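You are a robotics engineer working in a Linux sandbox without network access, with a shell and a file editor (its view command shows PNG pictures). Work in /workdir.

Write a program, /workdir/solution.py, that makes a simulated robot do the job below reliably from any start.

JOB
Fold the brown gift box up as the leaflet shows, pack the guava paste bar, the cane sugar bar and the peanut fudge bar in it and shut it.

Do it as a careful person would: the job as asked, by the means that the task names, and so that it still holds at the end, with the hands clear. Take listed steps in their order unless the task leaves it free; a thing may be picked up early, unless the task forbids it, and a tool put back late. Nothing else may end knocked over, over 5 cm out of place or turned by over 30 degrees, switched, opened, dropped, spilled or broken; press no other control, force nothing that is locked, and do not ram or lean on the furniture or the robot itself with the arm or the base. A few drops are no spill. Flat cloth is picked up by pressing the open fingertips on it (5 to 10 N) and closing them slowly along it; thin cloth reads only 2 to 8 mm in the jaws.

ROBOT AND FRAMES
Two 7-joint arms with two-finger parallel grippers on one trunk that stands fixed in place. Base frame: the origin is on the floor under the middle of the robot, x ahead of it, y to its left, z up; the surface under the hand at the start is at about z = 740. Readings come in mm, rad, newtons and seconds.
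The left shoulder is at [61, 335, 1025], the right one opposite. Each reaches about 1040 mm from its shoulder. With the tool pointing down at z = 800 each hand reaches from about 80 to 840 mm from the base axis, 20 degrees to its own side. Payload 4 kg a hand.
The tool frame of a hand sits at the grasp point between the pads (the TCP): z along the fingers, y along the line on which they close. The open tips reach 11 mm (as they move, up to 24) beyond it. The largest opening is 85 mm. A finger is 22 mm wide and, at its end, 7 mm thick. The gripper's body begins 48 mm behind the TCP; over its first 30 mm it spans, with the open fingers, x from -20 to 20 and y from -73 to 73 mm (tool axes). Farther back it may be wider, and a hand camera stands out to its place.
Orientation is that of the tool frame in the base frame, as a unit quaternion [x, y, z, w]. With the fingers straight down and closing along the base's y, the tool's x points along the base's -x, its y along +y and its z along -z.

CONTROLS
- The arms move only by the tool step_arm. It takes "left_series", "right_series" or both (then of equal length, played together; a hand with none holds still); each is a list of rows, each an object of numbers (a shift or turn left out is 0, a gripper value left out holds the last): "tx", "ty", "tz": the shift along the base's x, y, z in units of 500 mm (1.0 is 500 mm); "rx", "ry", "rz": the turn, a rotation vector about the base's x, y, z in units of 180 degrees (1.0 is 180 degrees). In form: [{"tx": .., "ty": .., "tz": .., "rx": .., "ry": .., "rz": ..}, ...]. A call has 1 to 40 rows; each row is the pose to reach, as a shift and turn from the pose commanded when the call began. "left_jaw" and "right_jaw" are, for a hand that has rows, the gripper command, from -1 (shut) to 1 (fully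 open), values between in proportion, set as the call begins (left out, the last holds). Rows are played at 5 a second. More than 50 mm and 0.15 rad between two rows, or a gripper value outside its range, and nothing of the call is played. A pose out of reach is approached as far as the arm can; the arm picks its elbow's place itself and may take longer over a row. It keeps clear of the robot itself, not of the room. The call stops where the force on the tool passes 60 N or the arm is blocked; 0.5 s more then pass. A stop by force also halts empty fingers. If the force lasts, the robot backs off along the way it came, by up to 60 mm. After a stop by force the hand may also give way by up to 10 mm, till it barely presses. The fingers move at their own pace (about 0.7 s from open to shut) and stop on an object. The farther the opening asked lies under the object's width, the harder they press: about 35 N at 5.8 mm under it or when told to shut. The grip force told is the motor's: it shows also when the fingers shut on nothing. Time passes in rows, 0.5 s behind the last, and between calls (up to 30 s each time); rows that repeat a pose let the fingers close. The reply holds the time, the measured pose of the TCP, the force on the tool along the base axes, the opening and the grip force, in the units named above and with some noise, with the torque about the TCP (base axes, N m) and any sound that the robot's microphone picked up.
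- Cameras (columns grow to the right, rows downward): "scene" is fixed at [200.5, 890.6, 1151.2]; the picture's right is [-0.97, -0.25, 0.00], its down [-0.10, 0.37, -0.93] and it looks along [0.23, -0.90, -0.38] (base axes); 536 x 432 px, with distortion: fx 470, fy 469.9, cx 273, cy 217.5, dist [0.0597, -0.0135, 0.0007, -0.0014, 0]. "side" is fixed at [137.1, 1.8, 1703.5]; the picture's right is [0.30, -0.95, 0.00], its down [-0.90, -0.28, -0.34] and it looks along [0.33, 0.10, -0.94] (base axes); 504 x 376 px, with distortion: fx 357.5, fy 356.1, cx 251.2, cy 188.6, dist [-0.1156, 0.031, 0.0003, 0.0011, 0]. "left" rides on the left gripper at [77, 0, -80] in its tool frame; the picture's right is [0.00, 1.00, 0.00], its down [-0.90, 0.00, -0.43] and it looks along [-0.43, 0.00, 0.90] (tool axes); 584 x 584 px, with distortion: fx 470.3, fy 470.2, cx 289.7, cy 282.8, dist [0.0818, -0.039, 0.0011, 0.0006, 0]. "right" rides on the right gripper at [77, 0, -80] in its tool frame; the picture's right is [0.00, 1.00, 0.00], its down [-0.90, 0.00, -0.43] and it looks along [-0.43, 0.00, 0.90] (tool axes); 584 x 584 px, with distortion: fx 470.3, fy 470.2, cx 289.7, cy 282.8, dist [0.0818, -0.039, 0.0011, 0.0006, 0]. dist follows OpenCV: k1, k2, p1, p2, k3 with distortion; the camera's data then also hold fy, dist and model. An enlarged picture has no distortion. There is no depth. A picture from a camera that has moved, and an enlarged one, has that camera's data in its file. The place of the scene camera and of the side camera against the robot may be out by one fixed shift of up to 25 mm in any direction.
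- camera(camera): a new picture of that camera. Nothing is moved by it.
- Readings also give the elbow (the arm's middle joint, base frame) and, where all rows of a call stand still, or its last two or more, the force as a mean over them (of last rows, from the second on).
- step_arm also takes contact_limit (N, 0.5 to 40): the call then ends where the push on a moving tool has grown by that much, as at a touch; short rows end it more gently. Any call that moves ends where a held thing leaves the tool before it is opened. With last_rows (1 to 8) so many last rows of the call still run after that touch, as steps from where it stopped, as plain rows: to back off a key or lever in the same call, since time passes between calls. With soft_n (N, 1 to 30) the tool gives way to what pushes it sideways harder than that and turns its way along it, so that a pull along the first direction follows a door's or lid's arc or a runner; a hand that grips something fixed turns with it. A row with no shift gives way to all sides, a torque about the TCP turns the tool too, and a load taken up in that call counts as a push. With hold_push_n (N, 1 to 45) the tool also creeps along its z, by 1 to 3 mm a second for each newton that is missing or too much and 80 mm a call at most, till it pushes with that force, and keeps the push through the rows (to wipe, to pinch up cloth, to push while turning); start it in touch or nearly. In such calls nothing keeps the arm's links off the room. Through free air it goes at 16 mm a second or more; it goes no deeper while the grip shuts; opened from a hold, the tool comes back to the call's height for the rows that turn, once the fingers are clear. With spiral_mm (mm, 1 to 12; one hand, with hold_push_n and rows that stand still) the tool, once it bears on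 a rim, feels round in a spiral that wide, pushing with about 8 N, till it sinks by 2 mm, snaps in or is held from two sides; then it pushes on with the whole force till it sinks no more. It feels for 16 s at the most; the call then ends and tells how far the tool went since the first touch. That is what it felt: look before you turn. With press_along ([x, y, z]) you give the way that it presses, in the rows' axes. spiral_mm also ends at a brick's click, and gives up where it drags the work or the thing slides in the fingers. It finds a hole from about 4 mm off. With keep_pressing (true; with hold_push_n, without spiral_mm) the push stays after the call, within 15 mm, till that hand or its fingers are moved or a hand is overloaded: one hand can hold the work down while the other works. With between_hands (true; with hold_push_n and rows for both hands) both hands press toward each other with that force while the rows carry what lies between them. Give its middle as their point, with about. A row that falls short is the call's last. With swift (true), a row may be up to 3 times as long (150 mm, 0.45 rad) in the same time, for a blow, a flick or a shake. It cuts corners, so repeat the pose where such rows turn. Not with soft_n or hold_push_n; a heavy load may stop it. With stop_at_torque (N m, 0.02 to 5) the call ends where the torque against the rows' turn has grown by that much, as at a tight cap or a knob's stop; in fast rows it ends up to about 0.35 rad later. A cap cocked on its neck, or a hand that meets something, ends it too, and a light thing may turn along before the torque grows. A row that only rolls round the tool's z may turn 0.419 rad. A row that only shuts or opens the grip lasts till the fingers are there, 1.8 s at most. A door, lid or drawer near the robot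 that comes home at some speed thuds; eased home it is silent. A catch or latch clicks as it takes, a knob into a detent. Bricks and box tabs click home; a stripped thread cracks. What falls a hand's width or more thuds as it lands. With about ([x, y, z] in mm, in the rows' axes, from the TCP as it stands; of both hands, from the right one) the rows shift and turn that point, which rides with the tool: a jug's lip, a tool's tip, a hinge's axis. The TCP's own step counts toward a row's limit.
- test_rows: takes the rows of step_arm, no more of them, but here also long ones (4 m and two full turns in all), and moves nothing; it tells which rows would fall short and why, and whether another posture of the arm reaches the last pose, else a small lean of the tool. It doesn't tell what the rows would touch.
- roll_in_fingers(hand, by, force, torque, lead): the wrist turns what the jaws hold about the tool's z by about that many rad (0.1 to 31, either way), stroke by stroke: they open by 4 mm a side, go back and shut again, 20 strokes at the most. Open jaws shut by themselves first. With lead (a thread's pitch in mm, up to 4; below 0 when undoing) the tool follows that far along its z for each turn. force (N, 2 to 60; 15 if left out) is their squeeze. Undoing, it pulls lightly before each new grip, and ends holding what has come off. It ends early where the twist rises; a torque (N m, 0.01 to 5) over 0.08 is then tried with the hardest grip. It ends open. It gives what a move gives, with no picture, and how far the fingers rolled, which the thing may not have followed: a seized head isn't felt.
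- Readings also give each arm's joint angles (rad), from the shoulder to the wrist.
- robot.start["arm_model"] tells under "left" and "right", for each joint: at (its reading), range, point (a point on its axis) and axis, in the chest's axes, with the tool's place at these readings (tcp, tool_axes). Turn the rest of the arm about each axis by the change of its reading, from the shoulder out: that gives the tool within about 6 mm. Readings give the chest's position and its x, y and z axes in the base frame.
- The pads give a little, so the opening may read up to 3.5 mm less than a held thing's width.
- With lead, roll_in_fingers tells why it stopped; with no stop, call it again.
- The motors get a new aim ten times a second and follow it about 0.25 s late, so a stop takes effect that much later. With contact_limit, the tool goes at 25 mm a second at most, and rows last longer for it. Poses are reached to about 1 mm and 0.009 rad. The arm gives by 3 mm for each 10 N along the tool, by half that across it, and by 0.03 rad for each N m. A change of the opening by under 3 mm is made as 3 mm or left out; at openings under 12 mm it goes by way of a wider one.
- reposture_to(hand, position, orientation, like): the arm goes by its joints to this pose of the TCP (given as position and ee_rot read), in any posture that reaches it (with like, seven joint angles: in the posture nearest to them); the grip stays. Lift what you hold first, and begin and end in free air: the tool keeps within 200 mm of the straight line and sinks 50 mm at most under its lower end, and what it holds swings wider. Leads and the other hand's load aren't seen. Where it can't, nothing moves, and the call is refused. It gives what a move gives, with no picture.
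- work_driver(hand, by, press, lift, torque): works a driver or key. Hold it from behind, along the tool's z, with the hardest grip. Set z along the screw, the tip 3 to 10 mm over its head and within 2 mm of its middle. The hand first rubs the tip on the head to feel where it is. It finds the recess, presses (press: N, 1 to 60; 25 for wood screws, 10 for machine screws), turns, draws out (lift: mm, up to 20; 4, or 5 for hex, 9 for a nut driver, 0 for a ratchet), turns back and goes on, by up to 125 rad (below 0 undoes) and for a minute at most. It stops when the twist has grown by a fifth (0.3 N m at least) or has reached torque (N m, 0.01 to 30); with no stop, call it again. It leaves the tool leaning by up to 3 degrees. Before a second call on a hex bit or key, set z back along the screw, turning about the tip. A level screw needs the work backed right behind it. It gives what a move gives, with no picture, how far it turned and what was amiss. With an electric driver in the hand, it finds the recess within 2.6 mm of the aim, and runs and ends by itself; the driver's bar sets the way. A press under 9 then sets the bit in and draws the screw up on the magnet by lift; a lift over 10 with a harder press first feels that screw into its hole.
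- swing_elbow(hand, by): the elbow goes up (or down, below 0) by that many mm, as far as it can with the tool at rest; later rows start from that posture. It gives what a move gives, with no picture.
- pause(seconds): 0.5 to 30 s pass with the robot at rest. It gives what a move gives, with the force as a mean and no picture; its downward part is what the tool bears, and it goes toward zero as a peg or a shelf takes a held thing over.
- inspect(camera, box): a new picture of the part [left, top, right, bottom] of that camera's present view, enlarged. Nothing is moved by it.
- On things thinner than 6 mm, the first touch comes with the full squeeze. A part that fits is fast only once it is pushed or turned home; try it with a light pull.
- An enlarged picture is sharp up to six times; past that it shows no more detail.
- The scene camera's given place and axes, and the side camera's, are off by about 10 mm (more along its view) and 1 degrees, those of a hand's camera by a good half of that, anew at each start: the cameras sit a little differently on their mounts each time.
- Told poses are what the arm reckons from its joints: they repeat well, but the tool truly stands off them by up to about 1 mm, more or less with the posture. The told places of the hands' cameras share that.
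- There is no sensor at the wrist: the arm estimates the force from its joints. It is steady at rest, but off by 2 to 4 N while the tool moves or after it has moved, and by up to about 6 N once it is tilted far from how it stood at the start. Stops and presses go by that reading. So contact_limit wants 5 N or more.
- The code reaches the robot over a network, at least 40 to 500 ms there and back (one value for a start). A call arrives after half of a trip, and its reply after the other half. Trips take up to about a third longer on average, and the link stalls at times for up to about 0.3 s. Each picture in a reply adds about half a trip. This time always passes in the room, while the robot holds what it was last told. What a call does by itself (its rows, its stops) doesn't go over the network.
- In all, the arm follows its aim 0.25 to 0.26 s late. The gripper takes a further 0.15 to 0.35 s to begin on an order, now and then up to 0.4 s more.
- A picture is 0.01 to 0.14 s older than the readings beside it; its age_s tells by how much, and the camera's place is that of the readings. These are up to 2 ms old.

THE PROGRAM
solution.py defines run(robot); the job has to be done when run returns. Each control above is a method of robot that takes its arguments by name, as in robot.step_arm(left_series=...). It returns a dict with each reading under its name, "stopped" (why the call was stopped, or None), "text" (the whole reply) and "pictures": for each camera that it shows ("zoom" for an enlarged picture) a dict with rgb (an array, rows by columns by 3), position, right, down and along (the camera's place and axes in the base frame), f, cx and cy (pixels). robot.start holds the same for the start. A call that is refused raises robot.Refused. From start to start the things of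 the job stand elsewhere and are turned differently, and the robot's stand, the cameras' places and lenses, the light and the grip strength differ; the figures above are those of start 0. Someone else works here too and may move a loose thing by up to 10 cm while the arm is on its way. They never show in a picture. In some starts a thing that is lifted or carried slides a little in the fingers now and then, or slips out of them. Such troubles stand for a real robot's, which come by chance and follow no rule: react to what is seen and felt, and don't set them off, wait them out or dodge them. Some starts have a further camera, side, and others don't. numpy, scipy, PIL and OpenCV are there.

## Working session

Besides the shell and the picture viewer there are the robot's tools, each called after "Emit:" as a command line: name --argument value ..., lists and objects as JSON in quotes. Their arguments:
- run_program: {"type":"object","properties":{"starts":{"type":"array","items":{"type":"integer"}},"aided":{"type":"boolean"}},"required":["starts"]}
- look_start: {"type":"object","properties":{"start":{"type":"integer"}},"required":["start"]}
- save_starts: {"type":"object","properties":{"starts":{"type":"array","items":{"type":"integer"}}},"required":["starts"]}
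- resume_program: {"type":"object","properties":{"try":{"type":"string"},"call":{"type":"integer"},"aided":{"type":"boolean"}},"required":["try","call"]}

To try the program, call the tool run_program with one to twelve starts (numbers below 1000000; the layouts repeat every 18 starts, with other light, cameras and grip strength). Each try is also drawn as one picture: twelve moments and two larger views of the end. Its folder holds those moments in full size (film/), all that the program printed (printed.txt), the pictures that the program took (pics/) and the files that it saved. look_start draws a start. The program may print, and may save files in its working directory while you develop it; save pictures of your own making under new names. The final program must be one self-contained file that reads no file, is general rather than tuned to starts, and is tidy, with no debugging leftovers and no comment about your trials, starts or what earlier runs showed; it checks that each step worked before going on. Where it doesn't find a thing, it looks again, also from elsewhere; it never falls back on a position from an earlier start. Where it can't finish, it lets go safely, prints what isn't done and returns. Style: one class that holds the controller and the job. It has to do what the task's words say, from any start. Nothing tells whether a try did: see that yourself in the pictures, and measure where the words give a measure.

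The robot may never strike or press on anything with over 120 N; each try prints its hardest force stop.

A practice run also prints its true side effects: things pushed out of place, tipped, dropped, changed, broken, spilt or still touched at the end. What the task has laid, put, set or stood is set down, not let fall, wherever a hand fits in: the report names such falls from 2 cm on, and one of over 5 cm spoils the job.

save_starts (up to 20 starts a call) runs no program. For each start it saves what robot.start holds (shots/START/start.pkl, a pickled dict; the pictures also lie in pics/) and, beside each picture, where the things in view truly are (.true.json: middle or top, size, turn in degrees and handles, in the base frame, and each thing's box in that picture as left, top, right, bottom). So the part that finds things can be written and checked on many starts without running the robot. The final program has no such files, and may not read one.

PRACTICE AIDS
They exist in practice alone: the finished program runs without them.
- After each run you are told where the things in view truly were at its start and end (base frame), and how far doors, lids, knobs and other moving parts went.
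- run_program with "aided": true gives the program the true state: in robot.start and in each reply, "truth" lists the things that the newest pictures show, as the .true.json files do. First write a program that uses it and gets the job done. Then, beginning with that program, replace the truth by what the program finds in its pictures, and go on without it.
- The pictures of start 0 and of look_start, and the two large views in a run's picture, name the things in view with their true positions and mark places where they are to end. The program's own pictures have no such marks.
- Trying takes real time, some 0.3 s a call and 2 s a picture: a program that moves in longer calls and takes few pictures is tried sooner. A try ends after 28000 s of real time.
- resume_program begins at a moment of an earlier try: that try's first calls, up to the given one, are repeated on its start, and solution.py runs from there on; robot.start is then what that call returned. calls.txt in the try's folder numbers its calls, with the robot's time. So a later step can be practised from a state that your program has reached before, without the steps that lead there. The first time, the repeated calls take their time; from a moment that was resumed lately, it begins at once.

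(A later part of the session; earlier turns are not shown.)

```bash
cd /workdir; grep -vE "confirm|\] fit" runs/051_start929/marks.txt | awk '/== 1 /{p=1} p' | grep -vE "\] (bar|grip|carried|down)|^     err" | cut -c1-150 | head -78
```

```text
== 1 raise_front_wall  call 124 t347
     at [471.0,44.0,-121.0] err +1.2 +0.0 +0.5
     at [528.0,56.0,-178.0] err +0.3 -0.3 -0.2
[185] scooped [22,-74,61] f[-1,-9,13] o0 box-1+4+0/+0 fw=68
[187] backed 14.5 [24,-135,35] f[-4,-1,2] o0 box-1+4+0/+0 fw=36
[190] overbent [25,-14,27] f[-1,-5,2] o0 box-1+4+0/+0 fw=145 lfe=-9 rfe=-9
[191] released [26,-113,49] f[-2,0,1] o0 box-1+4+0/+0 fw=87 lfe=-1 rfe=-1
     at [529.0,54.0,-178.0] err -0.3 -0.8 -0.1 fw 87/87 lw 4/0
== 2 lift_tuck  call 202 t556
[209] scooped [-3,231,59] f[3,2,9] o0 box-2-4+0/+0 tuck=85
[211] backed 9.6 [0,305,34] f[3,-2,1] o0 box-2-4+0/+0 tuck=46
     at [530.0,58.0,-178.0] err -0.0 +0.1 -0.1 tuck 46/46 lw 5/0
== 3 lift_lid  call 223 t609
[230] pinched 1.9 [11,253,24] f[0,1,0] o2 box-1+1+0/+0 tuck=44
[232] swung [10,9,200] f[-4,3,-7] o2 box-1+1+1/+0 t1 bw=105 lid=4 tuck=-27
[235] freed [11,177,230] f[0,0,-2] o34 box-2+2+0/-1 bw=51 lid=1 tuck=-3
     at [530.0,57.0,-178.0] err +1.1 -0.4 -0.3 bw 49/51 lid 3/1 tuck -4/-3
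== 4 raise_back_wall  call 246 t670
[254] behind [-25,115,18] f[0,0,1] o0 box-1+1+0/+0 bw=52
[256] overbent [-25,13,27] f[0,2,3] o0 box-1+0+0/+0 bw=149 lbe=-20 rbe=-20
[257] released [-26,112,47] f[0,0,-1] o0 box-1+0+0/+0 bw=89 lbe=-8 rbe=-8
     at [530.0,57.0,-178.0] err +0.2 -0.4 -0.0 bw 88/88 lid 2/1 lbe -1/-8 rbe 1/-8
== 5 fold_ears right call 268 t752
[272] pinched 1.9 [-39,-56,32] f[-1,-1,2] o2 box-1-1+0/+0 bw=87 fw=90
[277] ear [55,39,37] f[12,0,28] o0 box-2+3+0/+1 bw=63 rbe=134 rfe=4
[278] released [156,20,30] f[-2,0,0] o0 box+1+3+0/+0 rbe=75 rfe=-1
[281] ear [55,-30,34] f[0,1,-1] o0 box+2+2+0/+0 lbe=-6 rfe=160
[282] released [157,-20,29] f[0,-2,-1] o0 box+1+3+0/+0 rfe=96
     at [458.0,-2.0,-89.0] err +0.4 -0.2 +0.7 bw 62/63 rfe 90/96 rbe 84/75
== 6 fold_ears left call 294 t846
[298] pinched 1.9 [39,-56,31] f[0,-2,0] o2 box-1-1+0/+0 bw=64 fw=90 lid=-0
[303] ear [-54,40,22] f[-1,6,2] o0 box-2-1+0/+0 bw=69 lbe=155
[304] released [-157,20,29] f[0,1,1] o0 box-2+0+0/+0 lbe=92
[307] ear [-56,-29,34] f[-1,2,1] o0 box-2-1+0/+0 lfe=149
[308] released [-157,-20,29] f[1,1,1] o0 box-1+0+0/+0 lfe=89
     at [455.0,1.0,-89.0] err +1.3 -0.1 +0.7 bw 69/69 lfe 90/89 lbe 92/92 rfe 90/96 rbe 84/75
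== 7 crease_side right call 320 t934
[324] pinched 1.9 [39,-55,31] f[-2,-1,2] o2 box-1+0+0/+0 fw=90
[327] rolled [93,-55,63] f[-2,-2,1] o2 box+46+1+81/+0 t60 bw=70 rfe=95 riw=1 row=58 rwt=2
[328] level [38,-55,32] f[0,1,3] o2 box-1+1+0/+0 row=29
     at [456.0,-0.0,-90.0] err +1.0 +0.2 +0.3 bw 70/71 row 27/29 rfe 90/95 rbe 84/76
== 8 crease_side left call 339 t978
[343] pinched 1.9 [-38,-56,32] f[0,1,0] o2 box-1+3+0/-0 fw=90
[346] rolled [-92,-56,67] f[1,4,8] o2 box-45+0+78/-1 t60 bw=72 lbe=92 lfe=88 low=60 lwt=1
[347] level [-38,-55,33] f[0,-1,5] o2 box-1+2+0/+0 low=30
     at [458.0,2.0,-90.0] err +0.4 +0.6 +0.1 bw 73/72 low 30/30 rfe 90/95 rbe 84/76
== 9 fold_side right call 358 t1022
[362] pinched 1.9 [-38,-56,32] f[0,1,2] o2 box-0+2+0/-0 fw=90
[365] behind [25,117,50] f[0,0,-1] o0 box-3+3+0/+0 
[366] wall [25,54,50] f[1,2,-1] o0 box-3-1+0/+0 bw=92 fw=91 row=0
[367] wall [199,130,129] f[1,-1,-1] o0 box-3+3+0/+0 bw=88 fw=90
     at [458.0,0.0,-89.0] err -0.1 +0.8 +0.6 bw 88/88 row 15/10 rwt -4/1 riw -4/1 rfe 90/95 rbe 84/75
[385] pinched 1.9 [-39,-56,32] f[0,1,2] o2 box-1+2+0/+0 bw=87 fw=90
[389] comb [170,-6,85] f[1,-1,2] o0 box-1+3+0/+0 bw=85 riw=30 row=27 rwt=17
[391] comb [78,-5,70] f[1,-1,1] o63 box+0+3+0/+0 rbe=90 riw=32 row=90 rwt=12
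[392] squeeze [66,-6,58] f[-1,-2,1] o63 box+0+3+0/+0 riw=46 rwt=24
[393] squeeze [66,-5,49] f[0,0,0] o58 box+0+3+0/+0 riw=66
[394] squeeze [67,-6,40] f[1,-1,0] o52 box+0+3+0/+0 bw=79 riw=87
[395] squeeze [73,-6,32] f[-2,1,1] o40 box+0+3+0/+0 rbe=89 riw=110 row=89 rwt=22
[396] squeeze [77,-6,20] f[-1,1,3] o33 box+0+3+0/+0 riw=124 row=90 rwt=25
[400] squeeze 6.4 7.2 [90,40,22] f[-2,0,1] o6 box+2+5+1/+0 bw=81 rfe=90 riw=126 rwt=54 STOP stopped in row 4 (right hand): the held thing left the too
[402] free [79,40,95] f[0,0,0] o26 box+1+5+0/+0 rbe=80 riw=75 row=51 rwt=27
[404] touch [87,3,71] f[1,0,2] o0 box+0+5+0/+0 riw=90 row=38 rwt=29
[405] press 10 [87,3,70] f[0,-1,9] o0 box+0+5+0/+0 
[406] press 16 [86,3,69] f[0,-1,16] o0 box+0+5+0/+0 rbe=86 row=39
[407] press 24 [83,3,68] f[-2,-3,23] o0 box+0+6+0/+0 rbe=92 riw=91 row=41
     at [460.0,-1.0,-90.0] err +0.9 +0.2 +0.5 row 38/41 rwt 51/27 riw 73/75
[426] FAILED 
== 9 fold_side right call 426 t1185
     at [460.0,-1.0,-90.0] err +0.9 -0.1 +0.4 rwt 51/27
[438] pinched 1.9 [-39,-56,32] f[2,-1,1] o2 box-1+3+0/+1 fw=90
[441] behind [26,119,50] f[2,-2,-2] o0 box-1+1+0/+0 
[442] wall [26,54,51] f[1,2,0] o0 box-2-1+1/+0 t1 bw=92 fw=91 rbe=88
[443] wall [199,130,129] f[0,-2,-1] o0 box-1+1+0/+0 bw=88 fw=90
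     at [457.0,-0.0,-90.0] err +0.5 -0.5 +0.4 bw 86/87 rwt 51/27
[461] pinched 1.9 [-38,-56,31] f[1,1,1] o2 box-0+2+0/-0 fw=90
[465] comb [170,-6,85] f[-2,-1,-2] o0 box-1+2+0/+0 
[467] comb [79,-5,71] f[1,0,3] o66 box-3+2+0/+0 rbe=86 rfe=93 riw=73 row=63 rwt=41
```

```bash
cd /workdir && sed -n 1,420p w/core.py
```

```text
import re
from contextlib import suppress

import cv2
import numpy as np
from numpy.lib.stride_tricks import sliding_window_view
from scipy.ndimage import map_coordinates
from scipy.spatial.transform import Rotation

HANDS = ("left", "right")
SIDE = {"left": 1, "right": -1}
OTHER = {"left": "right", "right": "left"}
ELBOW_UP = [0.0, 0.3, -0.2, 1.6, 0.0, 1.3, -1.4]
UP = np.array([0.0, 0.0, 1.0])
TABLE_Z = 740.0
CORNER = (-11.0, 0.0, 24.0)     # edge of the shut fingertips on the side away from the camera
BAR_GRIP = (-6.0, 0.0, 22.3)    # where the middle of a held bar lies, level with the fingertips
BAR_SIZE = np.array([95.0, 40.0, 17.0])
FRONT, BACK = (0, -1), (0, 1)
BLANK_MIDDLE, BLANK_RADIUS = np.array([0.0, 50.0, 0.0]), 245
# name: (how warm and how green its wrapper is, the mm of squeeze that hold it without a dent)
BARS = {"guava paste bar": (1.17, -0.4, 7.3), "cane sugar bar": (0.32, 0.41, 2.6), "peanut fudge bar": (1.19, 0.36, 2.6)}
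ELBOW_ROOM = 270                # this far from the open box's middle, a hand can turn freely
TWIST_SLIP = 0.14               # the fingers turn by this share more than the card they press on
TRIES = 5
CELL = 5
CHART = np.stack(np.meshgrid(np.arange(0, 1100, CELL), np.arange(-800, 800, CELL), [TABLE_Z]), axis=-1)[:, :, 0]


class Trouble(Exception):
    """A step did not work."""


def require(condition, otherwise):
    if not condition:
        raise Trouble(otherwise)


def vec(*values):
    return np.array(values, float)


def unit(v):
    v = np.asarray(v, float)
    return v / np.linalg.norm(v)


def flat(v):
    return vec(v[0], v[1], 0.0)


def sin(degrees):
    return np.sin(np.radians(degrees))


def cos(degrees):
    return np.cos(np.radians(degrees))


def turn(axis, degrees):
    return Rotation.from_rotvec(unit(axis) * np.radians(degrees)).as_matrix()


def shoulder(hand):
    return vec(61, 335 * SIDE[hand], 0)


def nearer(spot):
    return "left" if spot[1] > 0 else "right"


def apart(a, b):
    return np.linalg.norm(np.asarray(a)[..., :2] - np.asarray(b)[..., :2], axis=-1)


def pointing_down(yaw):
    return turn(UP, yaw) @ np.diag([-1.0, 1.0, -1.0])


def split(rot, hand):
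    """An orientation as lean (a rotation vector) and yaw, the yaw within the range of that hand's wrist."""
    axis = np.cross(-UP, rot[:, 2])
    size = np.linalg.norm(axis)
    lean = axis / size * np.arctan2(size, -rot[2, 2]) if size > 1e-9 else np.zeros(3)
    upright = Rotation.from_rotvec(-lean).as_matrix() @ rot
    yaw = np.degrees(np.arctan2(upright[1, 0], upright[0, 0])) + 180
    return np.r_[lean, np.radians(SIDE[hand] * ((SIDE[hand] * yaw + 45) % 360 - 45))]


def join(parts):
    return Rotation.from_rotvec(parts[:3]).as_matrix() @ pointing_down(np.degrees(parts[3]))


def fingertips(opening):
    """The point midway between the fingertips, in the tool frame."""
    return vec(0, 0, np.sqrt(57.15 ** 2 - (opening / 2 - 6) ** 2) - 33)


# -------------------------------------------------------------------- shapes


def mirrored(half):
    return [*half, *[(-x, y) for x, y in half[::-1]]]


def blank_panels():
    """name: (the panel it hangs on, a point of its crease, the way it sticks out, its outline), on the flat blank."""
    ear = [(88.5, 57.6), (137, 57.6), (140.1, 62), (140.1, 102.5), (115.5, 116.6), (88.5, 118.5)]
    wing = [(82.3, 122.5), (93.5, 125), (102, 128.8), (113, 137), (129, 155), (138, 170), (138, 206), (82.3, 225.5)]
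    tuck = [(77.8, 230), (77.8, 267), (75, 277.5), (66.7, 285.8), (55.5, 288.7)]
    inner = [(159.7, 53.4), (222, 50.6), (222.2, 41), (224, 38), (224, 21), (222.2, 18)]
    panels = {
        "base": (None, (0, 0), BACK, mirrored([(91, -56), (91, 56)])),
        "front wall": ("base", (0, -56), FRONT, mirrored([(88.5, -56), (88.5, -119.3), (10.5, -119.3), (6, -110.5)])),
        "back wall": ("base", (0, 56), BACK, mirrored([(88.5, 56), (88.5, 120)])),
        "lid": ("back wall", (0, 120), BACK, mirrored([(82.3, 120), (82.3, 230)])),
        "tuck": ("lid", (0, 230), BACK, mirrored(tuck)),
    }
    for hand in HANDS:
        for name, parent, outline in (
                ("outer wall", "base", [(91, -56.8), (154.7, -56.8), (154.7, 56.8), (91, 56.8)]),
                ("wall top", hand + " outer wall", [(154.7, -55), (159.7, -53.4), (159.7, 53.4), (154.7, 55)]),
                ("inner wall", hand + " wall top", inner + [(x, -y) for x, y in inner[::-1]]),
                ("front ear", "front wall", [(x, -y) for x, y in ear]),
                ("back ear", "back wall", ear),
                ("wing", "lid", wing)):
            outline = [(-SIDE[hand] * x, y) for x, y in outline]
            panels[hand + " " + name] = (parent, outline[0], (-SIDE[hand], 0), outline)
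    return panels


PANELS = blank_panels()


def card_faces(bends):
    """Both faces of every panel, in the box's frame, for the given bends of the creases."""
    frames, faces = {None: (np.eye(3), UP)}, []
    for name, (parent, crease, out, outline) in PANELS.items():
        rot, origin = frames[parent]
        bend = turn(np.cross(flat(out), UP), bends.get(name, 0))
        frames[name] = rot, origin = rot @ bend, origin + rot @ (flat(crease) - bend @ flat(crease))
        faces += [np.c_[outline, np.full(len(outline), z)] @ rot.T + origin for z in (-0.8, 0.8)]
    return faces


def bar_faces():
    ring = vec((-1, -1), (1, -1), (1, 1), (-1, 1)) * BAR_SIZE[:2] / 2
    low, high = np.c_[ring, np.zeros(4)], np.c_[ring, np.full(4, BAR_SIZE[2])]
    return [high] + [vec(low[i - 1], low[i], high[i], high[i - 1]) for i in range(4)]


def placed(points, place):
    """Points of a thing's own frame when it stands on the table at (x, y, heading)."""
    return points @ turn(UP, place[2]).T + (place[0], place[1], TABLE_Z)


# -------------------------------------------------------------------- pictures


def ramp(values, low, high):
    return np.clip((values - low) / (high - low), 0, 1)


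def read_picture(picture):
    """A picture without distortion, its colours told relative to the table's, which is the coolest thing in sight."""
    lens = vec((picture["f"], 0, picture["cx"]), (0, picture.get("fy", picture["f"]), picture["cy"]), (0, 0, 1))
    rgb = cv2.undistort(np.asarray(picture["rgb"], np.float32), lens, vec(*picture.get("dist", np.zeros(5))))
    red, green, blue = np.log(cv2.GaussianBlur(rgb, (0, 0), 0.7) + 4).transpose(2, 0, 1)
    tints = np.stack([red - blue, green - (red + blue) / 2, (red + green + blue) / 3])
    bright = tints[:, tints[2] > np.percentile(tints[2], 70) - 0.7]
    table = np.median(bright[:, bright[0] < np.percentile(bright[0], 8) + 0.15], axis=1)
    warm, green, light = tints - table[:, None, None]
    lit = ramp(light, -1.6, -1.3)
    return {"lens": lens, "eye": vec(*picture["position"]),
            "axes": np.column_stack([picture["right"], picture["down"], picture["along"]]),
            "warm": warm, "green": green, "lit": lit,
            "table": ramp(light, -1.0, -0.7) * (1 - 2 * ramp(warm, 0.08, 0.16)),
            "card": lit * (2 * ramp(warm, 0.1, 0.65) - 1) * ramp(abs(green - 0.05), 0.15, 0.1)}


def wrapper(view, name):
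    """1 on that bar's wrapper, -1 beside it and 0 where it is too dark to tell."""
    warm, green = BARS[name][:2]
    likeness = ramp(view["green"] / green, 0.2, 0.8) * ramp(abs(view["warm"] - warm), 0.7, 0.5)
    return cv2.morphologyEx(2 * likeness - 1, cv2.MORPH_CLOSE, np.ones((9, 9))) * view["lit"]


def on_chart(points):
    return (points - CHART[0, 0])[..., :2] / CELL


def project(view, points, mount):
    """Pixels of points; `mount` is the camera's shift (mm) and turn (degrees) from its told place."""
    seen = ((points - view["eye"]) @ view["axes"] - mount[:3]) @ Rotation.from_rotvec(mount[3:], degrees=True).as_matrix()
    seen[..., 2] = np.maximum(seen[..., 2], 10)
    return (seen @ view["lens"].T)[..., :2] / seen[..., 2:]


def sample(image, pixels):
    return map_coordinates(image, [pixels[..., 1], pixels[..., 0]], order=1)


def silhouette(shape, faces):
    mask = np.zeros(shape, np.float32)
    for face in faces:
        cv2.fillPoly(mask, [np.round(face * 16).astype(np.int32)], 1, shift=4)
    return mask


def match_outline(evidence, faces, reach):
    """Follow the rim of the faces' silhouette and look across it for the rim in the picture.
    `evidence` is 1 on the thing, -1 beside it and 0 where that is not known. Gives for each match the two corners
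    it lies between, its share of the way, the rim's normal and the offset, and the number of places looked at."""
    corners = np.vstack(faces)
    ends = np.cumsum([len(face) for face in faces])
    following = np.arange(1, ends[-1] + 1)
    following[ends - 1] = np.r_[0, ends[:-1]]
    sides = corners[following] - corners
    lengths = np.linalg.norm(sides, axis=1) + 1e-6
    counts = np.minimum(lengths / 4, 200).astype(int)
    first = np.repeat(np.arange(len(corners)), counts)
    share = np.concatenate([(np.arange(count) + 0.5) / count for count in counts])
    spots = corners[first] + sides[first] * share[:, None]
    normals = sides[first, ::-1] * (1, -1) / lengths[first, None]
    mask = silhouette(evidence.shape, faces)
    inward = sample(mask, spots - 2 * normals) - sample(mask, spots + 2 * normals)
    rim = (abs(inward) > 0.95) & (abs(sample(evidence, spots - 4 * normals) * sample(evidence, spots + 4 * normals)) > 0.1)
    first, share, spots, normals = first[rim], share[rim], spots[rim], normals[rim] * np.sign(inward[rim, None])
    steps = np.arange(-reach - 4, reach + 5)
    across = sliding_window_view(sample(evidence, spots[:, None] + normals[:, None] * steps[:, None]), 9, axis=1)
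    clarity = np.minimum(across[..., :4].mean(axis=2), -across[..., 5:].mean(axis=2))
    best = np.argmax(clarity - abs(steps[4:-4]) * 0.2 / reach, axis=1)
    each = np.arange(len(best))
    offsets = best - reach + across[each, best, 2:7].sum(axis=1) / 2
    clear = clarity[each, best] > 0.4
    return first[clear], following[first[clear]], share[clear, None], normals[clear], offsets[clear], len(clear)


def fit_outline(evidences, draw, start, spread, reaches=(24, 24, 12, 12, 6, 6, 3, 3)):
    """Adjust values till the faces that `draw` gives for each picture lie on the outlines seen.
    Gives the values, their uncertainties and the share of the outline that fits."""
    values, spread = vec(*start), vec(*spread)
    for reach in reaches:
        drawn = draw(values)
        nudged = [draw(values + step) for step in np.eye(len(values)) * 0.05]
        slopes, offsets, tried = [], [], 0
        for i, evidence in enumerate(evidences):
            first, second, share, normals, found, count = match_outline(evidence, drawn[i], reach)
            motion = np.stack([np.vstack(other[i]) - np.vstack(drawn[i]) for other in nudged]) / 0.05
            slopes.append(((motion[:, first] * (1 - share) + motion[:, second] * share) * normals).sum(axis=2).T)
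            offsets.append(found)
            tried += count
        slopes, offsets, change = np.vstack(slopes), np.concatenate(offsets), np.zeros(len(values))
        for _ in range(4):
            weights = 0.25 / (1 + ((offsets - slopes @ change) / (reach / 3)) ** 2) ** 2
            certainty = slopes.T * weights @ slopes + np.diag(spread ** -2)
            change = np.linalg.solve(certainty, slopes.T * weights @ offsets + (start - values) / spread ** 2)
        values = values + change
    return values, np.sqrt(np.diag(np.linalg.inv(certainty))), np.sum(abs(offsets) < 2) / max(tried, 40)


class GiftBoxPacker:
    def __init__(self, robot):
        self.robot = robot
        self.state = robot.start
        self.aim = {hand: self.pose(hand) for hand in HANDS}
        self.mount = {hand: np.zeros(6) for hand in HANDS}
        self.box = vec(0, 0, 0)
        self.bends = dict.fromkeys(list(PANELS)[1:], 0.0)
        self.bars = {}
        self.packed = {}
        self.laden = None
        self.clicked = False
        self.rim = self.room = None
        self.turning_spot = self.flat_place = self.folding_place = self.shutting_place = None

    # ---------------------------------------------------------------- moving

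    def call(self, control, **arguments):
        reply = getattr(self.robot, control)(**arguments)
        if "left_position" in reply:
            self.state = reply
        self.clicked |= "click" in reply["text"]
        return reply

    def pose(self, hand):
        return vec(*self.state[hand + "_position"]), Rotation.from_quat(self.state[hand + "_ee_rot"]).as_matrix()

    def force(self, hand):
        return vec(*self.state[hand + "_wrist_force"])

    def opening(self, hand):
        return self.state[hand + "_opening"]

    def settle(self, *hands):
        """Take the measured pose as the commanded one, which holds while the hand bears no load."""
        for hand in hands:
            self.aim[hand] = self.pose(hand)

    def wait(self, seconds):
        self.call("pause", seconds=seconds)

    def move_both(self, ways, jaws=None, step=45, swing=0.14, rest=0, **options):
        """Lead each hand through its list of poses, the hands keeping pace with each other."""
        last = dict(self.aim)
        rows = {hand: [] for hand in ways}
        for i in range(max(map(len, ways.values()))):
            goal = {hand: way[min(i, len(way) - 1)] for hand, way in ways.items()}
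            shift = {hand: goal[hand][0] - last[hand][0] for hand in ways}
            change = {hand: split(goal[hand][1], hand) - split(last[hand][1], hand) for hand in ways}
            count = int(max(max(np.linalg.norm(shift[h]) / step, (np.linalg.norm(change[h][:3]) + abs(change[h][3])) / swing)
                            for h in ways)) + 1
            for hand in ways:
                place, rot = last[hand]
                rows[hand] += [(place + shift[hand] * k / count, join(split(rot, hand) + change[hand] * k / count))
                               for k in range(1, count + 1)]
            last = goal
        for hand in ways:
            rows[hand] += [last[hand]] * rest
        for first in range(0, max(map(len, rows.values())), 40):
            arguments = dict(options)
            for hand in ways:
                chunk = rows[hand][first:first + 40]
                arguments[hand + "_series"] = [self.row(self.aim[hand], pose) for pose in chunk]
                self.aim[hand] = chunk[-1]
                if jaws and jaws.get(hand) is not None:
                    arguments[hand + "_jaw"] = float(np.clip(jaws[hand] / 42.5 - 1, -1, 1))
            reply = self.call("step_arm", **arguments)
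            short, stopped = "out of reach" in reply["text"], reply["stopped"]
            if short or stopped:
                self.settle(*ways)
            if short:
                raise Trouble("a pose is out of reach")
            if stopped and "left the tool" in stopped:
                self.check_load()
                done = first + int(re.search(r"row (\d+)", reply["text"]).group(1)) - 1
                return self.move_both({hand: rows[hand][done:] or rows[hand][-1:] for hand in ways}, jaws, step, swing, **options)
            if stopped and "contact_limit" not in options:
                raise Trouble("the arm was stopped: " + stopped)
            if stopped:
                return True
        return False

    def check_load(self):
        if self.laden and not (self.state[self.laden + "_gripper_force"] > 1.5 and self.opening(self.laden) > 28):
            self.laden = None
            raise Trouble("the bar is not in the fingers")

    @staticmethod
    def row(base, pose):
        values = np.r_[(pose[0] - base[0]) / 500, Rotation.from_matrix(pose[1] @ base[1].T).as_rotvec() / np.pi]
        return dict(zip(("tx", "ty", "tz", "rx", "ry", "rz"), map(float, values)))

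    def move(self, hand, *poses, jaw=None, **options):
        return self.move_both({hand: poses}, {hand: jaw}, **options)

    def shift(self, hand, offset, **options):
        place, rot = self.aim[hand]
        return self.move(hand, (place + offset, rot), **options)

    def grip(self, hand, opening):
        self.shift(hand, 0, jaw=opening)

    def travel(self, hand, pose, over, jaw=None):
        """Up to the height `over` above the table, across, and down to the pose."""
        place, rot = self.aim[hand]
        level = TABLE_Z + over
        if place[2] < level - 5:
            self.move(hand, (vec(*place[:2], level), rot))
        self.move(hand, (vec(*pose[0][:2], max(level, pose[0][2])), pose[1]), pose, jaw=jaw, rest=1)

    def stand_by(self, hand):
        """Out of the way, with the elbow up."""
        place, rot = self.aim[hand]
        home = {"hand": hand, "position": [430, 420 * SIDE[hand], TABLE_Z + 320], "like": ELBOW_UP,
                "orientation": Rotation.from_matrix(pointing_down(270 * SIDE[hand])).as_quat().tolist()}
        if place[2] < TABLE_Z + 280:
            self.move(hand, (vec(*place[:2], TABLE_Z + 300), rot))
        try:
            self.call("reposture_to", **home)
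        except self.robot.Refused:
            self.move(hand, (vec(*home["position"]), rot))
            self.call("reposture_to", **home)
        self.settle(hand)

    def touch_down(self, hand, depth):
        return self.shift(hand, -UP * depth, contact_limit=5, step=2)

    # ---------------------------------------------------------------- looking

    def snap(self, hand):
        return dict(read_picture(self.call("camera", camera=hand)["pictures"][hand]), hand=hand)

    def look_at(self, hand, spot, yaw, height):
        """A picture with a spot of the table as near its middle as the arm's reach allows."""
        rot = pointing_down(yaw * SIDE[hand])
        out = flat(spot) + rot[:, 0] * (0.42 * (height + 80) - 77) - shoulder(hand)
        out *= min(1, np.sqrt(685 ** 2 - (height + 25) ** 2) / np.linalg.norm(out))
        self.move(hand, (shoulder(hand) + out + UP * (TABLE_Z + height), rot), jaw=85, rest=2)
        return self.snap(hand)

    def look_around(self, hand):
        """Pictures of this hand's half of the table."""
        self.stand_by(hand)
        views = [self.look_at(hand, (x, y * SIDE[hand]), yaw, height) for x, y, yaw, height in
                 ((400, 270, 270, 400), (620, 270, 270, 340), (430, 540, 90, 400), (720, 420, 35, 340))]
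        self.stand_by(hand)
        return views

    def pixels(self, view, points):
        return project(view, points, self.mount[view["hand"]])

    def drawn(self, view, faces, place):
        return [self.pixels(view, placed(face, place)) for face in faces]

    def cover(self, views, faces, place):
        """Card pixels less table pixels under the faces."""
        return sum(np.vdot(view["card"], silhouette(view["card"].shape, self.drawn(view, faces, place))) for view in views)

    def search(self, views, around, reach, sweep):
```

```bash
cd /workdir && sed -n 420,800p w/core.py
```

```text
    def search(self, views, around, reach, sweep):
        """The place of the box, within `reach` mm and `sweep` degrees, at which it covers most card."""
        faces = card_faces(self.bends)[::2]
        points = np.vstack([0.75 * face + 0.25 * face.mean(axis=0) for face in faces])

        def best_shift(start, reach, step):
            line = np.arange(-reach, reach + 1, step)
            shifts = np.stack(np.meshgrid(line, line, [0]), axis=-1).reshape(-1, 1, 3)
            scores = sum(sample(view["card"], self.pixels(view, placed(points, start) + shifts)).sum(axis=1) for view in views)
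            return start + shifts[scores.argmax(), 0]

        rough = [best_shift(around + (0, 0, swing), reach, 20) for swing in range(-sweep, sweep + 1, 10)]
        finer = [best_shift(start + (0, 0, swing), 20, 5) for start in rough for swing in (-3, 0, 3)]
        return max(finer, key=lambda place: self.cover(views, faces, place))

    def calibrate(self, views):
        """Find how each camera sits on its hand, together with the flat blank's place."""
        faces = card_faces({})

        def draw(values):
            mounts = dict(zip(HANDS, values[3:].reshape(2, 6)))
            return [[project(view, placed(face, values), mounts[view["hand"]]) for face in faces] for view in views]

        values, doubt, share = fit_outline([view["card"] for view in views], draw, np.r_[self.box, np.zeros(12)],
                                           [30, 30, 5] + [8, 8, 10, 1, 1, 1] * 2, (30, 30, 24, 24, 16, 16))
        self.mark("calib %s %.2f" % (values.round(1).tolist(), share))
        require(share > 0.75, "the flat box was not found")
        self.box, self.mount = values[:3], dict(zip(HANDS, values[3:].reshape(2, 6)))

    def chart(self, views):
        """For each spot of the table, how far it is from the rim and from anything that stands in the way."""
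        votes = sum(sample(view["table"], self.pixels(view, CHART)) for view in views)
        bare = cv2.morphologyEx(np.uint8(votes > 0.5), cv2.MORPH_OPEN, np.ones((7, 7)))
        top = silhouette(bare.shape, [cv2.convexHull(cv2.findNonZero(bare))[:, 0]])
        blank = cv2.dilate(silhouette(bare.shape, [on_chart(placed(face, self.box)) for face in card_faces({})]), np.ones((5, 5)))
        standing = cv2.morphologyEx(np.uint8(top * (votes < 0.5) * (1 - blank)), cv2.MORPH_OPEN, np.ones((15, 15)))
        self.rim, self.room = (CELL * cv2.distanceTransform(np.uint8(free), cv2.DIST_L2, 5).clip(0, 100) for free in (top, 1 - standing))

    def find_bar(self, name, views):
        """Note the bar's place (x, y, heading), and tell whether it was seen."""
        evidences, faces = [wrapper(view, name) for view in views], bar_faces()
        votes = sum(sample(np.maximum(evidence, 0), self.pixels(view, CHART + 14 * UP)) for view, evidence in zip(views, evidences))
        spot = CHART.reshape(-1, 3)[np.argmax(cv2.GaussianBlur(votes * (self.rim > 10), (0, 0), 5))]
        inside = np.vstack([faces[0] * share for share in (0.4, 0.6, 0.8, 1.0)])
        start = max((vec(*spot[:2], heading) for heading in range(0, 180, 10)),
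                    key=lambda place: sample(votes, on_chart(placed(inside, place))).sum())
        place, doubt, share = fit_outline(evidences, lambda place: [self.drawn(view, faces, place) for view in views], start, (15, 15, 15))
        self.mark("bar %s %s %.2f" % (name, place.round(1).tolist(), share))
        if share > 0.4 and doubt.max() < 2:
            self.bars[name] = place
            return True
        return False

    def bar(self, name):
        """Where a bar lies on the table; if that isn't known, the hands look for it."""
        found = name in self.bars or any(self.find_bar(name, self.look_around(hand)) for hand in HANDS)
        require(found, "the %s is not to be seen" % name)
        return self.bars[name]

    def measure(self, views, changed):
        """Find where the box stands and how its creases are bent; those named may be far from what is expected."""
        names, bends = list(self.bends), dict(self.bends)

        def draw(values):
            faces = card_faces(dict(zip(names, values[3:])))
            return [self.drawn(view, faces, values) for view in views]

        for name in changed:
            bends[name] = max(range(0, 121, 6), key=lambda angle: self.cover(views, card_faces({**bends, name: angle})[::2], self.box)
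                              - 5 * abs(angle - self.bends[name]))
        values, doubt, share = fit_outline([view["card"] for view in views], draw, np.r_[self.box, list(bends.values())],
                                           [10, 10, 4] + [8 if name in changed else 2 for name in names])
        self.mark("fit %.2f" % share)
        if share > 0.65:
            self.box, self.bends = values[:3], dict(zip(names, values[3:]))
        return share > 0.65

    def observe(self, expected=()):
        """Look at the box from both sides, and from elsewhere if that isn't enough."""
        self.bends.update(expected)
        corners = np.vstack(card_faces(self.bends))
        for yaw, height in ((270, 330), (180, 400)):
            for hand in HANDS:
                self.stand_by(hand)
            views = []
            for hand in HANDS:
                views.append(self.look_at(hand, self.point((corners.min(axis=0) + corners.max(axis=0)) / 2), yaw, height))
                self.stand_by(hand)
            if self.measure(views, expected):
                return views
            self.box = self.search(views, self.box, 160, 90)
            if self.measure(views, expected):
                return views
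        raise Trouble("the box is not to be made out")

    def look_in(self):
        """Note how far along the box each bar in it lies."""
        views, self.packed = self.observe(), {}
        inside = np.stack(np.meshgrid(np.arange(-82, 83, 2), np.arange(-52, 53, 2), [19]), axis=-1).reshape(-1, 3)
        for name in BARS:
            seen = np.min([sample(wrapper(view, name), self.pixels(view, placed(inside, self.box))) for view in views], axis=0) > 0.3
            if seen.mean() > 0.05:
                self.packed[name] = inside[seen, 0].mean()
        self.mark("packed %s" % {name[:4]: round(x) for name, x in self.packed.items()})

    def confirm_box(self, hand):
        """Make sure by the other hand's camera that the box was not moved while this hand was on its way."""
        views, faces = [self.snap(OTHER[hand])], card_faces(self.bends)[::2]
        here, best = (self.cover(views, faces, place) for place in (self.box, self.search(views, self.box, 120, 20)))
        self.mark("confirm %.0f %.0f" % (here, best))
        require(here > 0.88 * best - 300, "the box has been moved")

    def survey(self):
        self.stand_by("right")
        views = self.look_around("left") + self.look_around("right")
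        self.box = self.search(views, vec(520, 0, -180), 320, 180)
        for hand in HANDS:
            views += [self.look_at(hand, self.point(BLANK_MIDDLE), yaw, height) for yaw, height in ((270, 220), (160, 300), (45, 260))]
            self.stand_by(hand)
        self.calibrate(views)
        self.chart(views)
        for name in BARS:
            require(self.find_bar(name, views), "the %s is not to be seen" % name)
        self.plan()

    def plan(self):
        """Choose where the box is to stand for each part of the work."""
        edge = CHART[0, np.argmax(self.rim[len(CHART) // 2] > 0), 0]
        outline = np.vstack(card_faces({}))
        self.flat_place = max((vec(edge + 203, y, -180) for y in range(-140, 141, 10)),
                              key=lambda place: 10 * min(sample(self.room, on_chart(placed(outline, place))).min(), 30) - abs(place[1] - 60))
        cost = apart(CHART, placed(BLANK_MIDDLE, self.flat_place)) + 10 * np.maximum(BLANK_RADIUS + 25 - self.room, 0)
        self.turning_spot = CHART.reshape(-1, 3)[np.argmin(cost + 1e4 * (self.rim < 150))]
        self.folding_place = vec(max(430, edge + 130), 0, -90)
        self.shutting_place = vec(max(430, edge + 140), -150, 0)

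    # ---------------------------------------------------------------- the box's frame

    def axes(self):
        return turn(UP, self.box[2])

    def point(self, local):
        return vec(*self.box[:2], TABLE_Z) + self.axes() @ np.asarray(local, float)

    def local(self, hand, tip):
        place, rot = self.pose(hand)
        return self.axes().T @ (place + rot @ tip - self.point((0, 0, 0)))

    def tool(self, local, tip, camera, lean=0, toward=None):
        """The pose with `tip` at a point of the box's frame, the camera on the side `camera`,
        leaning by `lean` degrees toward a direction (the camera's, unless given)."""
        camera = unit(flat(camera))
        toward = camera if toward is None else unit(flat(toward))
        upright = np.column_stack([camera, np.cross(-UP, camera), -UP])
        rot = self.axes() @ turn(np.cross(UP, toward), lean) @ upright
        return self.point(local) - rot @ tip, rot

    # ---------------------------------------------------------------- holding and dragging

    def hold(self, hand, spot, camera, over, force=20, lean=0, height=0):
        """Press the open fingertips on the card and keep them there."""
        self.travel(hand, self.tool((*spot, height + 12 + 11 * sin(lean)), fingertips(85), camera, lean), over, jaw=85)
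        self.confirm_box(hand)
        require(self.touch_down(hand, 22), "the card was not felt under the fingers")
        self.shift(hand, 0, rest=4, hold_push_n=force, keep_pressing=True, press_along=[0, 0, -1])

    def let_go(self, hand):
        self.shift(hand, UP * 30)
        self.settle(hand)

    def drag(self, stations):
        """Slide the box through the given places (x, y, heading), pressing across a short crease."""
        def stretch(choice):
            spots = [placed(vec(*choice[1], 0), place) for place in (self.box, *stations)]
            return max(apart(spots, shoulder(choice[0]))) + 1e4 * (sample(self.rim, on_chart(vec(*spots))).min() < 45)

        hand, spot = min(((hand, (x, 56)) for hand in HANDS for x in (-89.7, 89.7)), key=stretch)
        first = self.box[2]
        facing = -1 if 50 <= SIDE[hand] * (first + stations[-1][2]) / 2 % 360 < 230 else 1
        self.hold(hand, (spot[0] - 11 * facing, spot[1]), (facing, 0), 130, force=10, lean=5)
        tip = fingertips(85) + vec(11, 0, 0)
        height = self.local(hand, tip)[2]
        way = []
        for self.box in stations:
            place, rot = self.tool((*spot, height), tip, (facing, 0), 5)
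            way.append((place, turn(UP, TWIST_SLIP * (self.box[2] - first)) @ rot))
        self.move(hand, *way, step=16, swing=0.09, rest=1, hold_push_n=10, press_along=[0, 0, -1])
        self.let_go(hand)

    def lay_out(self, within):
        """Bring the blank to where its front wall faces the left hand and its lid the right one."""
        for _ in range(7):
            self.clear_table()
            swing = self.flat_place[2] - self.box[2]
            if apart(self.box, self.flat_place) < within and abs(swing) < within / 3:
                return
            headings = self.box[2] + np.linspace(0, np.clip(swing, -95, 95), 11) if abs(swing) > 15 else []
            stations = [vec(*(self.turning_spot - turn(UP, heading) @ BLANK_MIDDLE)[:2], heading) for heading in headings]
            self.drag(stations + [self.flat_place] * (abs(swing) <= 95).item())
            self.observe()
        raise Trouble("the box does not follow the fingers")

    def at_front_wall(self, hand, height=32):
        return self.tool((-50 * SIDE[hand], -56, height), fingertips(0), (-SIDE[hand], 0))

    def carry(self, hand, *goals):
        """Slide the box through the given places (x, y, heading) by its pinched front wall."""
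        way = []
        for goal in goals:
            for self.box in np.linspace(self.box, goal, int(abs(goal[2] - self.box[2]) / 9) + 2)[1:]:
                way.append(self.at_front_wall(hand))
        self.move(hand, *way, step=20, rest=2)

    def pinch(self, hand, pose):
        """Bring the open fingers astride a panel and shut them on it."""
        require(not self.move(hand, pose, step=5, contact_limit=10), "the fingers met the box too early")
        self.grip(hand, 0)
        self.mark("pinched %.1f" % self.opening(hand), hand)
        require(self.opening(hand) > 0.7, "the card is not between the fingers")

    def take_box(self, hand, goal):
        """Pinch the front wall and bring the box to a place, turning it where it is well away from the back of the table."""
        self.travel(hand, self.at_front_wall(hand, 90), 300, jaw=36)
        self.confirm_box(hand)
        self.pinch(hand, self.at_front_wall(hand))
        self.carry(hand, vec(goal[0], *self.box[1:]), goal)

    def release_box(self, hand):
        self.grip(hand, 36)
        self.move(hand, self.at_front_wall(hand, 100))

    def bring_box(self, goal):
        if apart(self.box, goal) > 20 or abs(self.box[2] - goal[2]) > 5:
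            hand = nearer(self.box + goal)
            self.take_box(hand, goal)
            self.release_box(hand)
            self.look_in()

    # ---------------------------------------------------------------- raising flaps

    def behind(self, hinge, out, angle, radius, lean):
        """The pose whose fingertip edge lies on an arc round a crease."""
        spot = flat(hinge) + radius * (flat(out) * cos(angle) + UP * sin(angle))
        return self.tool(spot, CORNER, out, lean)

    def scoop(self, hand, hinge, out, length, top, over):
        """Push on the edge of a flat flap and lead it up till its crease keeps it off the table."""
        place, rot = self.behind(hinge, out, 0, length + 10, -3)
        self.travel(hand, (place + UP * 8, rot), over, jaw=0)
        require(self.touch_down(hand, 16), "the table was not felt")
        level = UP * (self.local(hand, CORNER)[2] - 0.4)

        def arc(angle, radius):
            place, rot = self.behind(hinge, out, angle, radius, min(40, 2.8 * angle - 3, 110 - angle))
            return place + level, rot

        rise = [arc(a, length - 4 - 9 * cos(a) ** 2) for a in (0, 0, 2, 4, 6, 9, 12, 16, *range(20, top + 1, 5))]
        self.move(hand, arc(0, length + 6), *rise, step=6)
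        self.mark("scooped", hand)
        self.wait(2)
        loaded = self.force(hand)
        self.move(hand, arc(top - 5, length + 12), arc(50, length + 20), arc(25, length + 24), step=25, rest=1)
        self.mark("backed %.1f" % np.linalg.norm(loaded - self.force(hand)), hand)
        self.settle(hand)

    def overbend(self, hand, hinge, out, start):
        """Press a wall far past upright, so that it stands upright once it has sprung back."""
        way = [self.behind(hinge, out, a, 50, np.clip(115 - a, 0, 42)) for a in [*range(start, 145, 10), 149]]
        self.move(hand, *way, step=12)
        self.wait(20)
        self.mark("overbent", hand)
        self.move(hand, *way[-2:3:-2], self.behind(hinge, out, 40, 75, 40))
        self.mark("released", hand)

    def raise_front_wall(self):
        self.lay_out(12)
        self.hold("right", (0, 170), BACK, 80)
        if self.bends["front wall"] < 30:
            self.scoop("left", (25, -56), FRONT, 63.3, 75, 80)
        else:
            self.travel("left", self.behind((25, -56), FRONT, 14, 95, 40), 80, jaw=0)
        self.move("left", self.behind((25, -56), FRONT, 14, 75, 40))
        self.overbend("left", (25, -56), FRONT, 20)
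        self.let_go("right")
        self.observe({"front wall": 86})
        require(self.bends["front wall"] > 78, "the front wall does not stay up")

    def lift_tuck(self):
        self.lay_out(24)
        self.hold("left", (0, -8), FRONT, 130, force=25, lean=20)
        self.scoop("right", (0, 230), BACK, 58.5, 90, 80)
        self.let_go("left")
        self.observe({"tuck": 45})
        require(self.bends["tuck"] > 25, "the tuck flap does not stay up")

    def lift_lid(self):
        """Pinch the tuck flap and swing it over, keeping the lid taut, so that only the back wall's lower crease bends."""
        def arc(angle, lean, radius=174, depth=32):
            crease = vec(0, 56 + radius * cos(angle), 1 + radius * sin(angle))
            return self.tool(crease, fingertips(0) + vec(0, 0, depth), (-1, 0), lean, BACK)

        if self.bends["back wall"] > 35:
            return
        self.hold("left", (0, -8), FRONT, 130, force=25, lean=20)
        self.travel("right", arc(0, 46, depth=95), 130, jaw=34)
        self.pinch("right", arc(0, 46))
        self.move("right", *[arc(108 * part, 46 - 36 * part ** 2, 174 + min(3, 12 * part)) for part in np.linspace(0, 1, 13)[1:]], step=14)
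        self.wait(4)
        self.mark("swung", "right")
        self.move("right", arc(97, 14, 177), arc(86, 18, 177), arc(74, 24, 176), arc(63, 30, 176), step=20)
        self.grip("right", 34)
        self.move("right", arc(63, 30, depth=85), step=25)
        self.settle("right")
        self.mark("freed", "right")
        self.let_go("left")
        self.observe({"back wall": 51, "lid": 0, "tuck": 0})
        require(self.bends["back wall"] > 35, "the lid does not stay up")

    def raise_back_wall(self):
        self.hold("left", (175, 0), (1, 0), 260, lean=13)
        self.travel("right", self.tool((-25, 290, 200), CORNER, BACK, 20), 260, jaw=0)
        self.move("right", self.tool((-25, 230, 19), CORNER, BACK, 42))
        self.move("right", self.tool((-25, 115, 19), CORNER, BACK, 42), step=15)
        self.mark("behind", "right")
        self.overbend("right", (-25, 56), BACK, 25)
        self.let_go("left")
        self.observe({"back wall": 86, "lid": 0})
        require(self.bends["back wall"] > 76, "the back wall does not stay up")

    def fold_ears(self, hand):
        side, ears = -SIDE[hand], (hand + " back ear", hand + " front ear")

        def finger(x, y, z=22, lean=40, swing=0.0):
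            toward = vec(side * sin(lean), -swing, 0)
            return self.tool((x * side, y, z), fingertips(0), (side, 0), np.degrees(np.arcsin(np.linalg.norm(toward))), toward)

        def on_ear(wall, angle):
            x = 88.5 + 36 * cos(angle) + 11
            y = 56 - 36 * sin(angle) + 12 * np.clip(3 * cos(angle), -1, 1)
            late = np.clip((angle - 60) / 70, 0, 1)
            if wall > 0:
                return finger(x, y, 17, 40 - 12 * late, (y + 3) / 88 * min(1, 2 * late))
            return finger(x, -y, 17 + 15 * late, 40 - 30 * late)

        if self.bends["back wall"] < 60:
            self.straighten_back_wall()
        self.take_box(OTHER[hand], self.folding_place)
        for ear, wall, top in zip(ears, (1, -1), (175, 156)):
            if self.bends[ear] > 60:
                continue
            if self.pose(hand)[0][2] > TABLE_Z + 200:
                self.travel(hand, finger(165, 92 * wall), 130, jaw=0)
            self.move(hand, finger(165, 92 * wall), on_ear(wall, -22), step=25)
            self.move(hand, *[on_ear(wall, a) for a in np.linspace(-10, top, 18)], step=12)
            self.wait(14)
            self.mark("ear", hand)
            self.move(hand, *[on_ear(wall, a) for a in (140, 120, 100, 80)], finger(165, 20 * wall), step=20)
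            self.mark("released", hand)
        self.release_box(OTHER[hand])
        self.observe({"back wall": 69, **dict.fromkeys(ears, 90)})
        require(min(self.bends[ear] for ear in ears) > 60, "an ear does not stay folded")

    def crease_side(self, hand):
        """Roll the box over the edge of its base, so that the table bends the side flap up."""
        side = -SIDE[hand]
        self.take_box(hand, self.folding_place)
        place, rot = self.at_front_wall(hand)
        pivot = self.point((91 * side, 0, 0))
        way = [(pivot + UP * min(3, angle) + roll @ (place - pivot), roll @ rot)
               for angle in range(0, 61, 6) for roll in [turn(self.axes()[:, 1], angle * side)]]
        self.move(hand, *way, swing=0.11)
        self.wait(4)
        self.mark("rolled", hand)
        self.move(hand, *way[::-1], swing=0.11, rest=2)
        self.mark("level", hand)
        self.release_box(hand)
        self.observe({"back wall": 69, hand + " outer wall": 29})
        require(self.bends[hand + " outer wall"] > 15, "the side flap does not stay up")

    def straighten_back_wall(self):
        """The back wall has opened a little by now: turn it to the right hand and push it upright."""
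```

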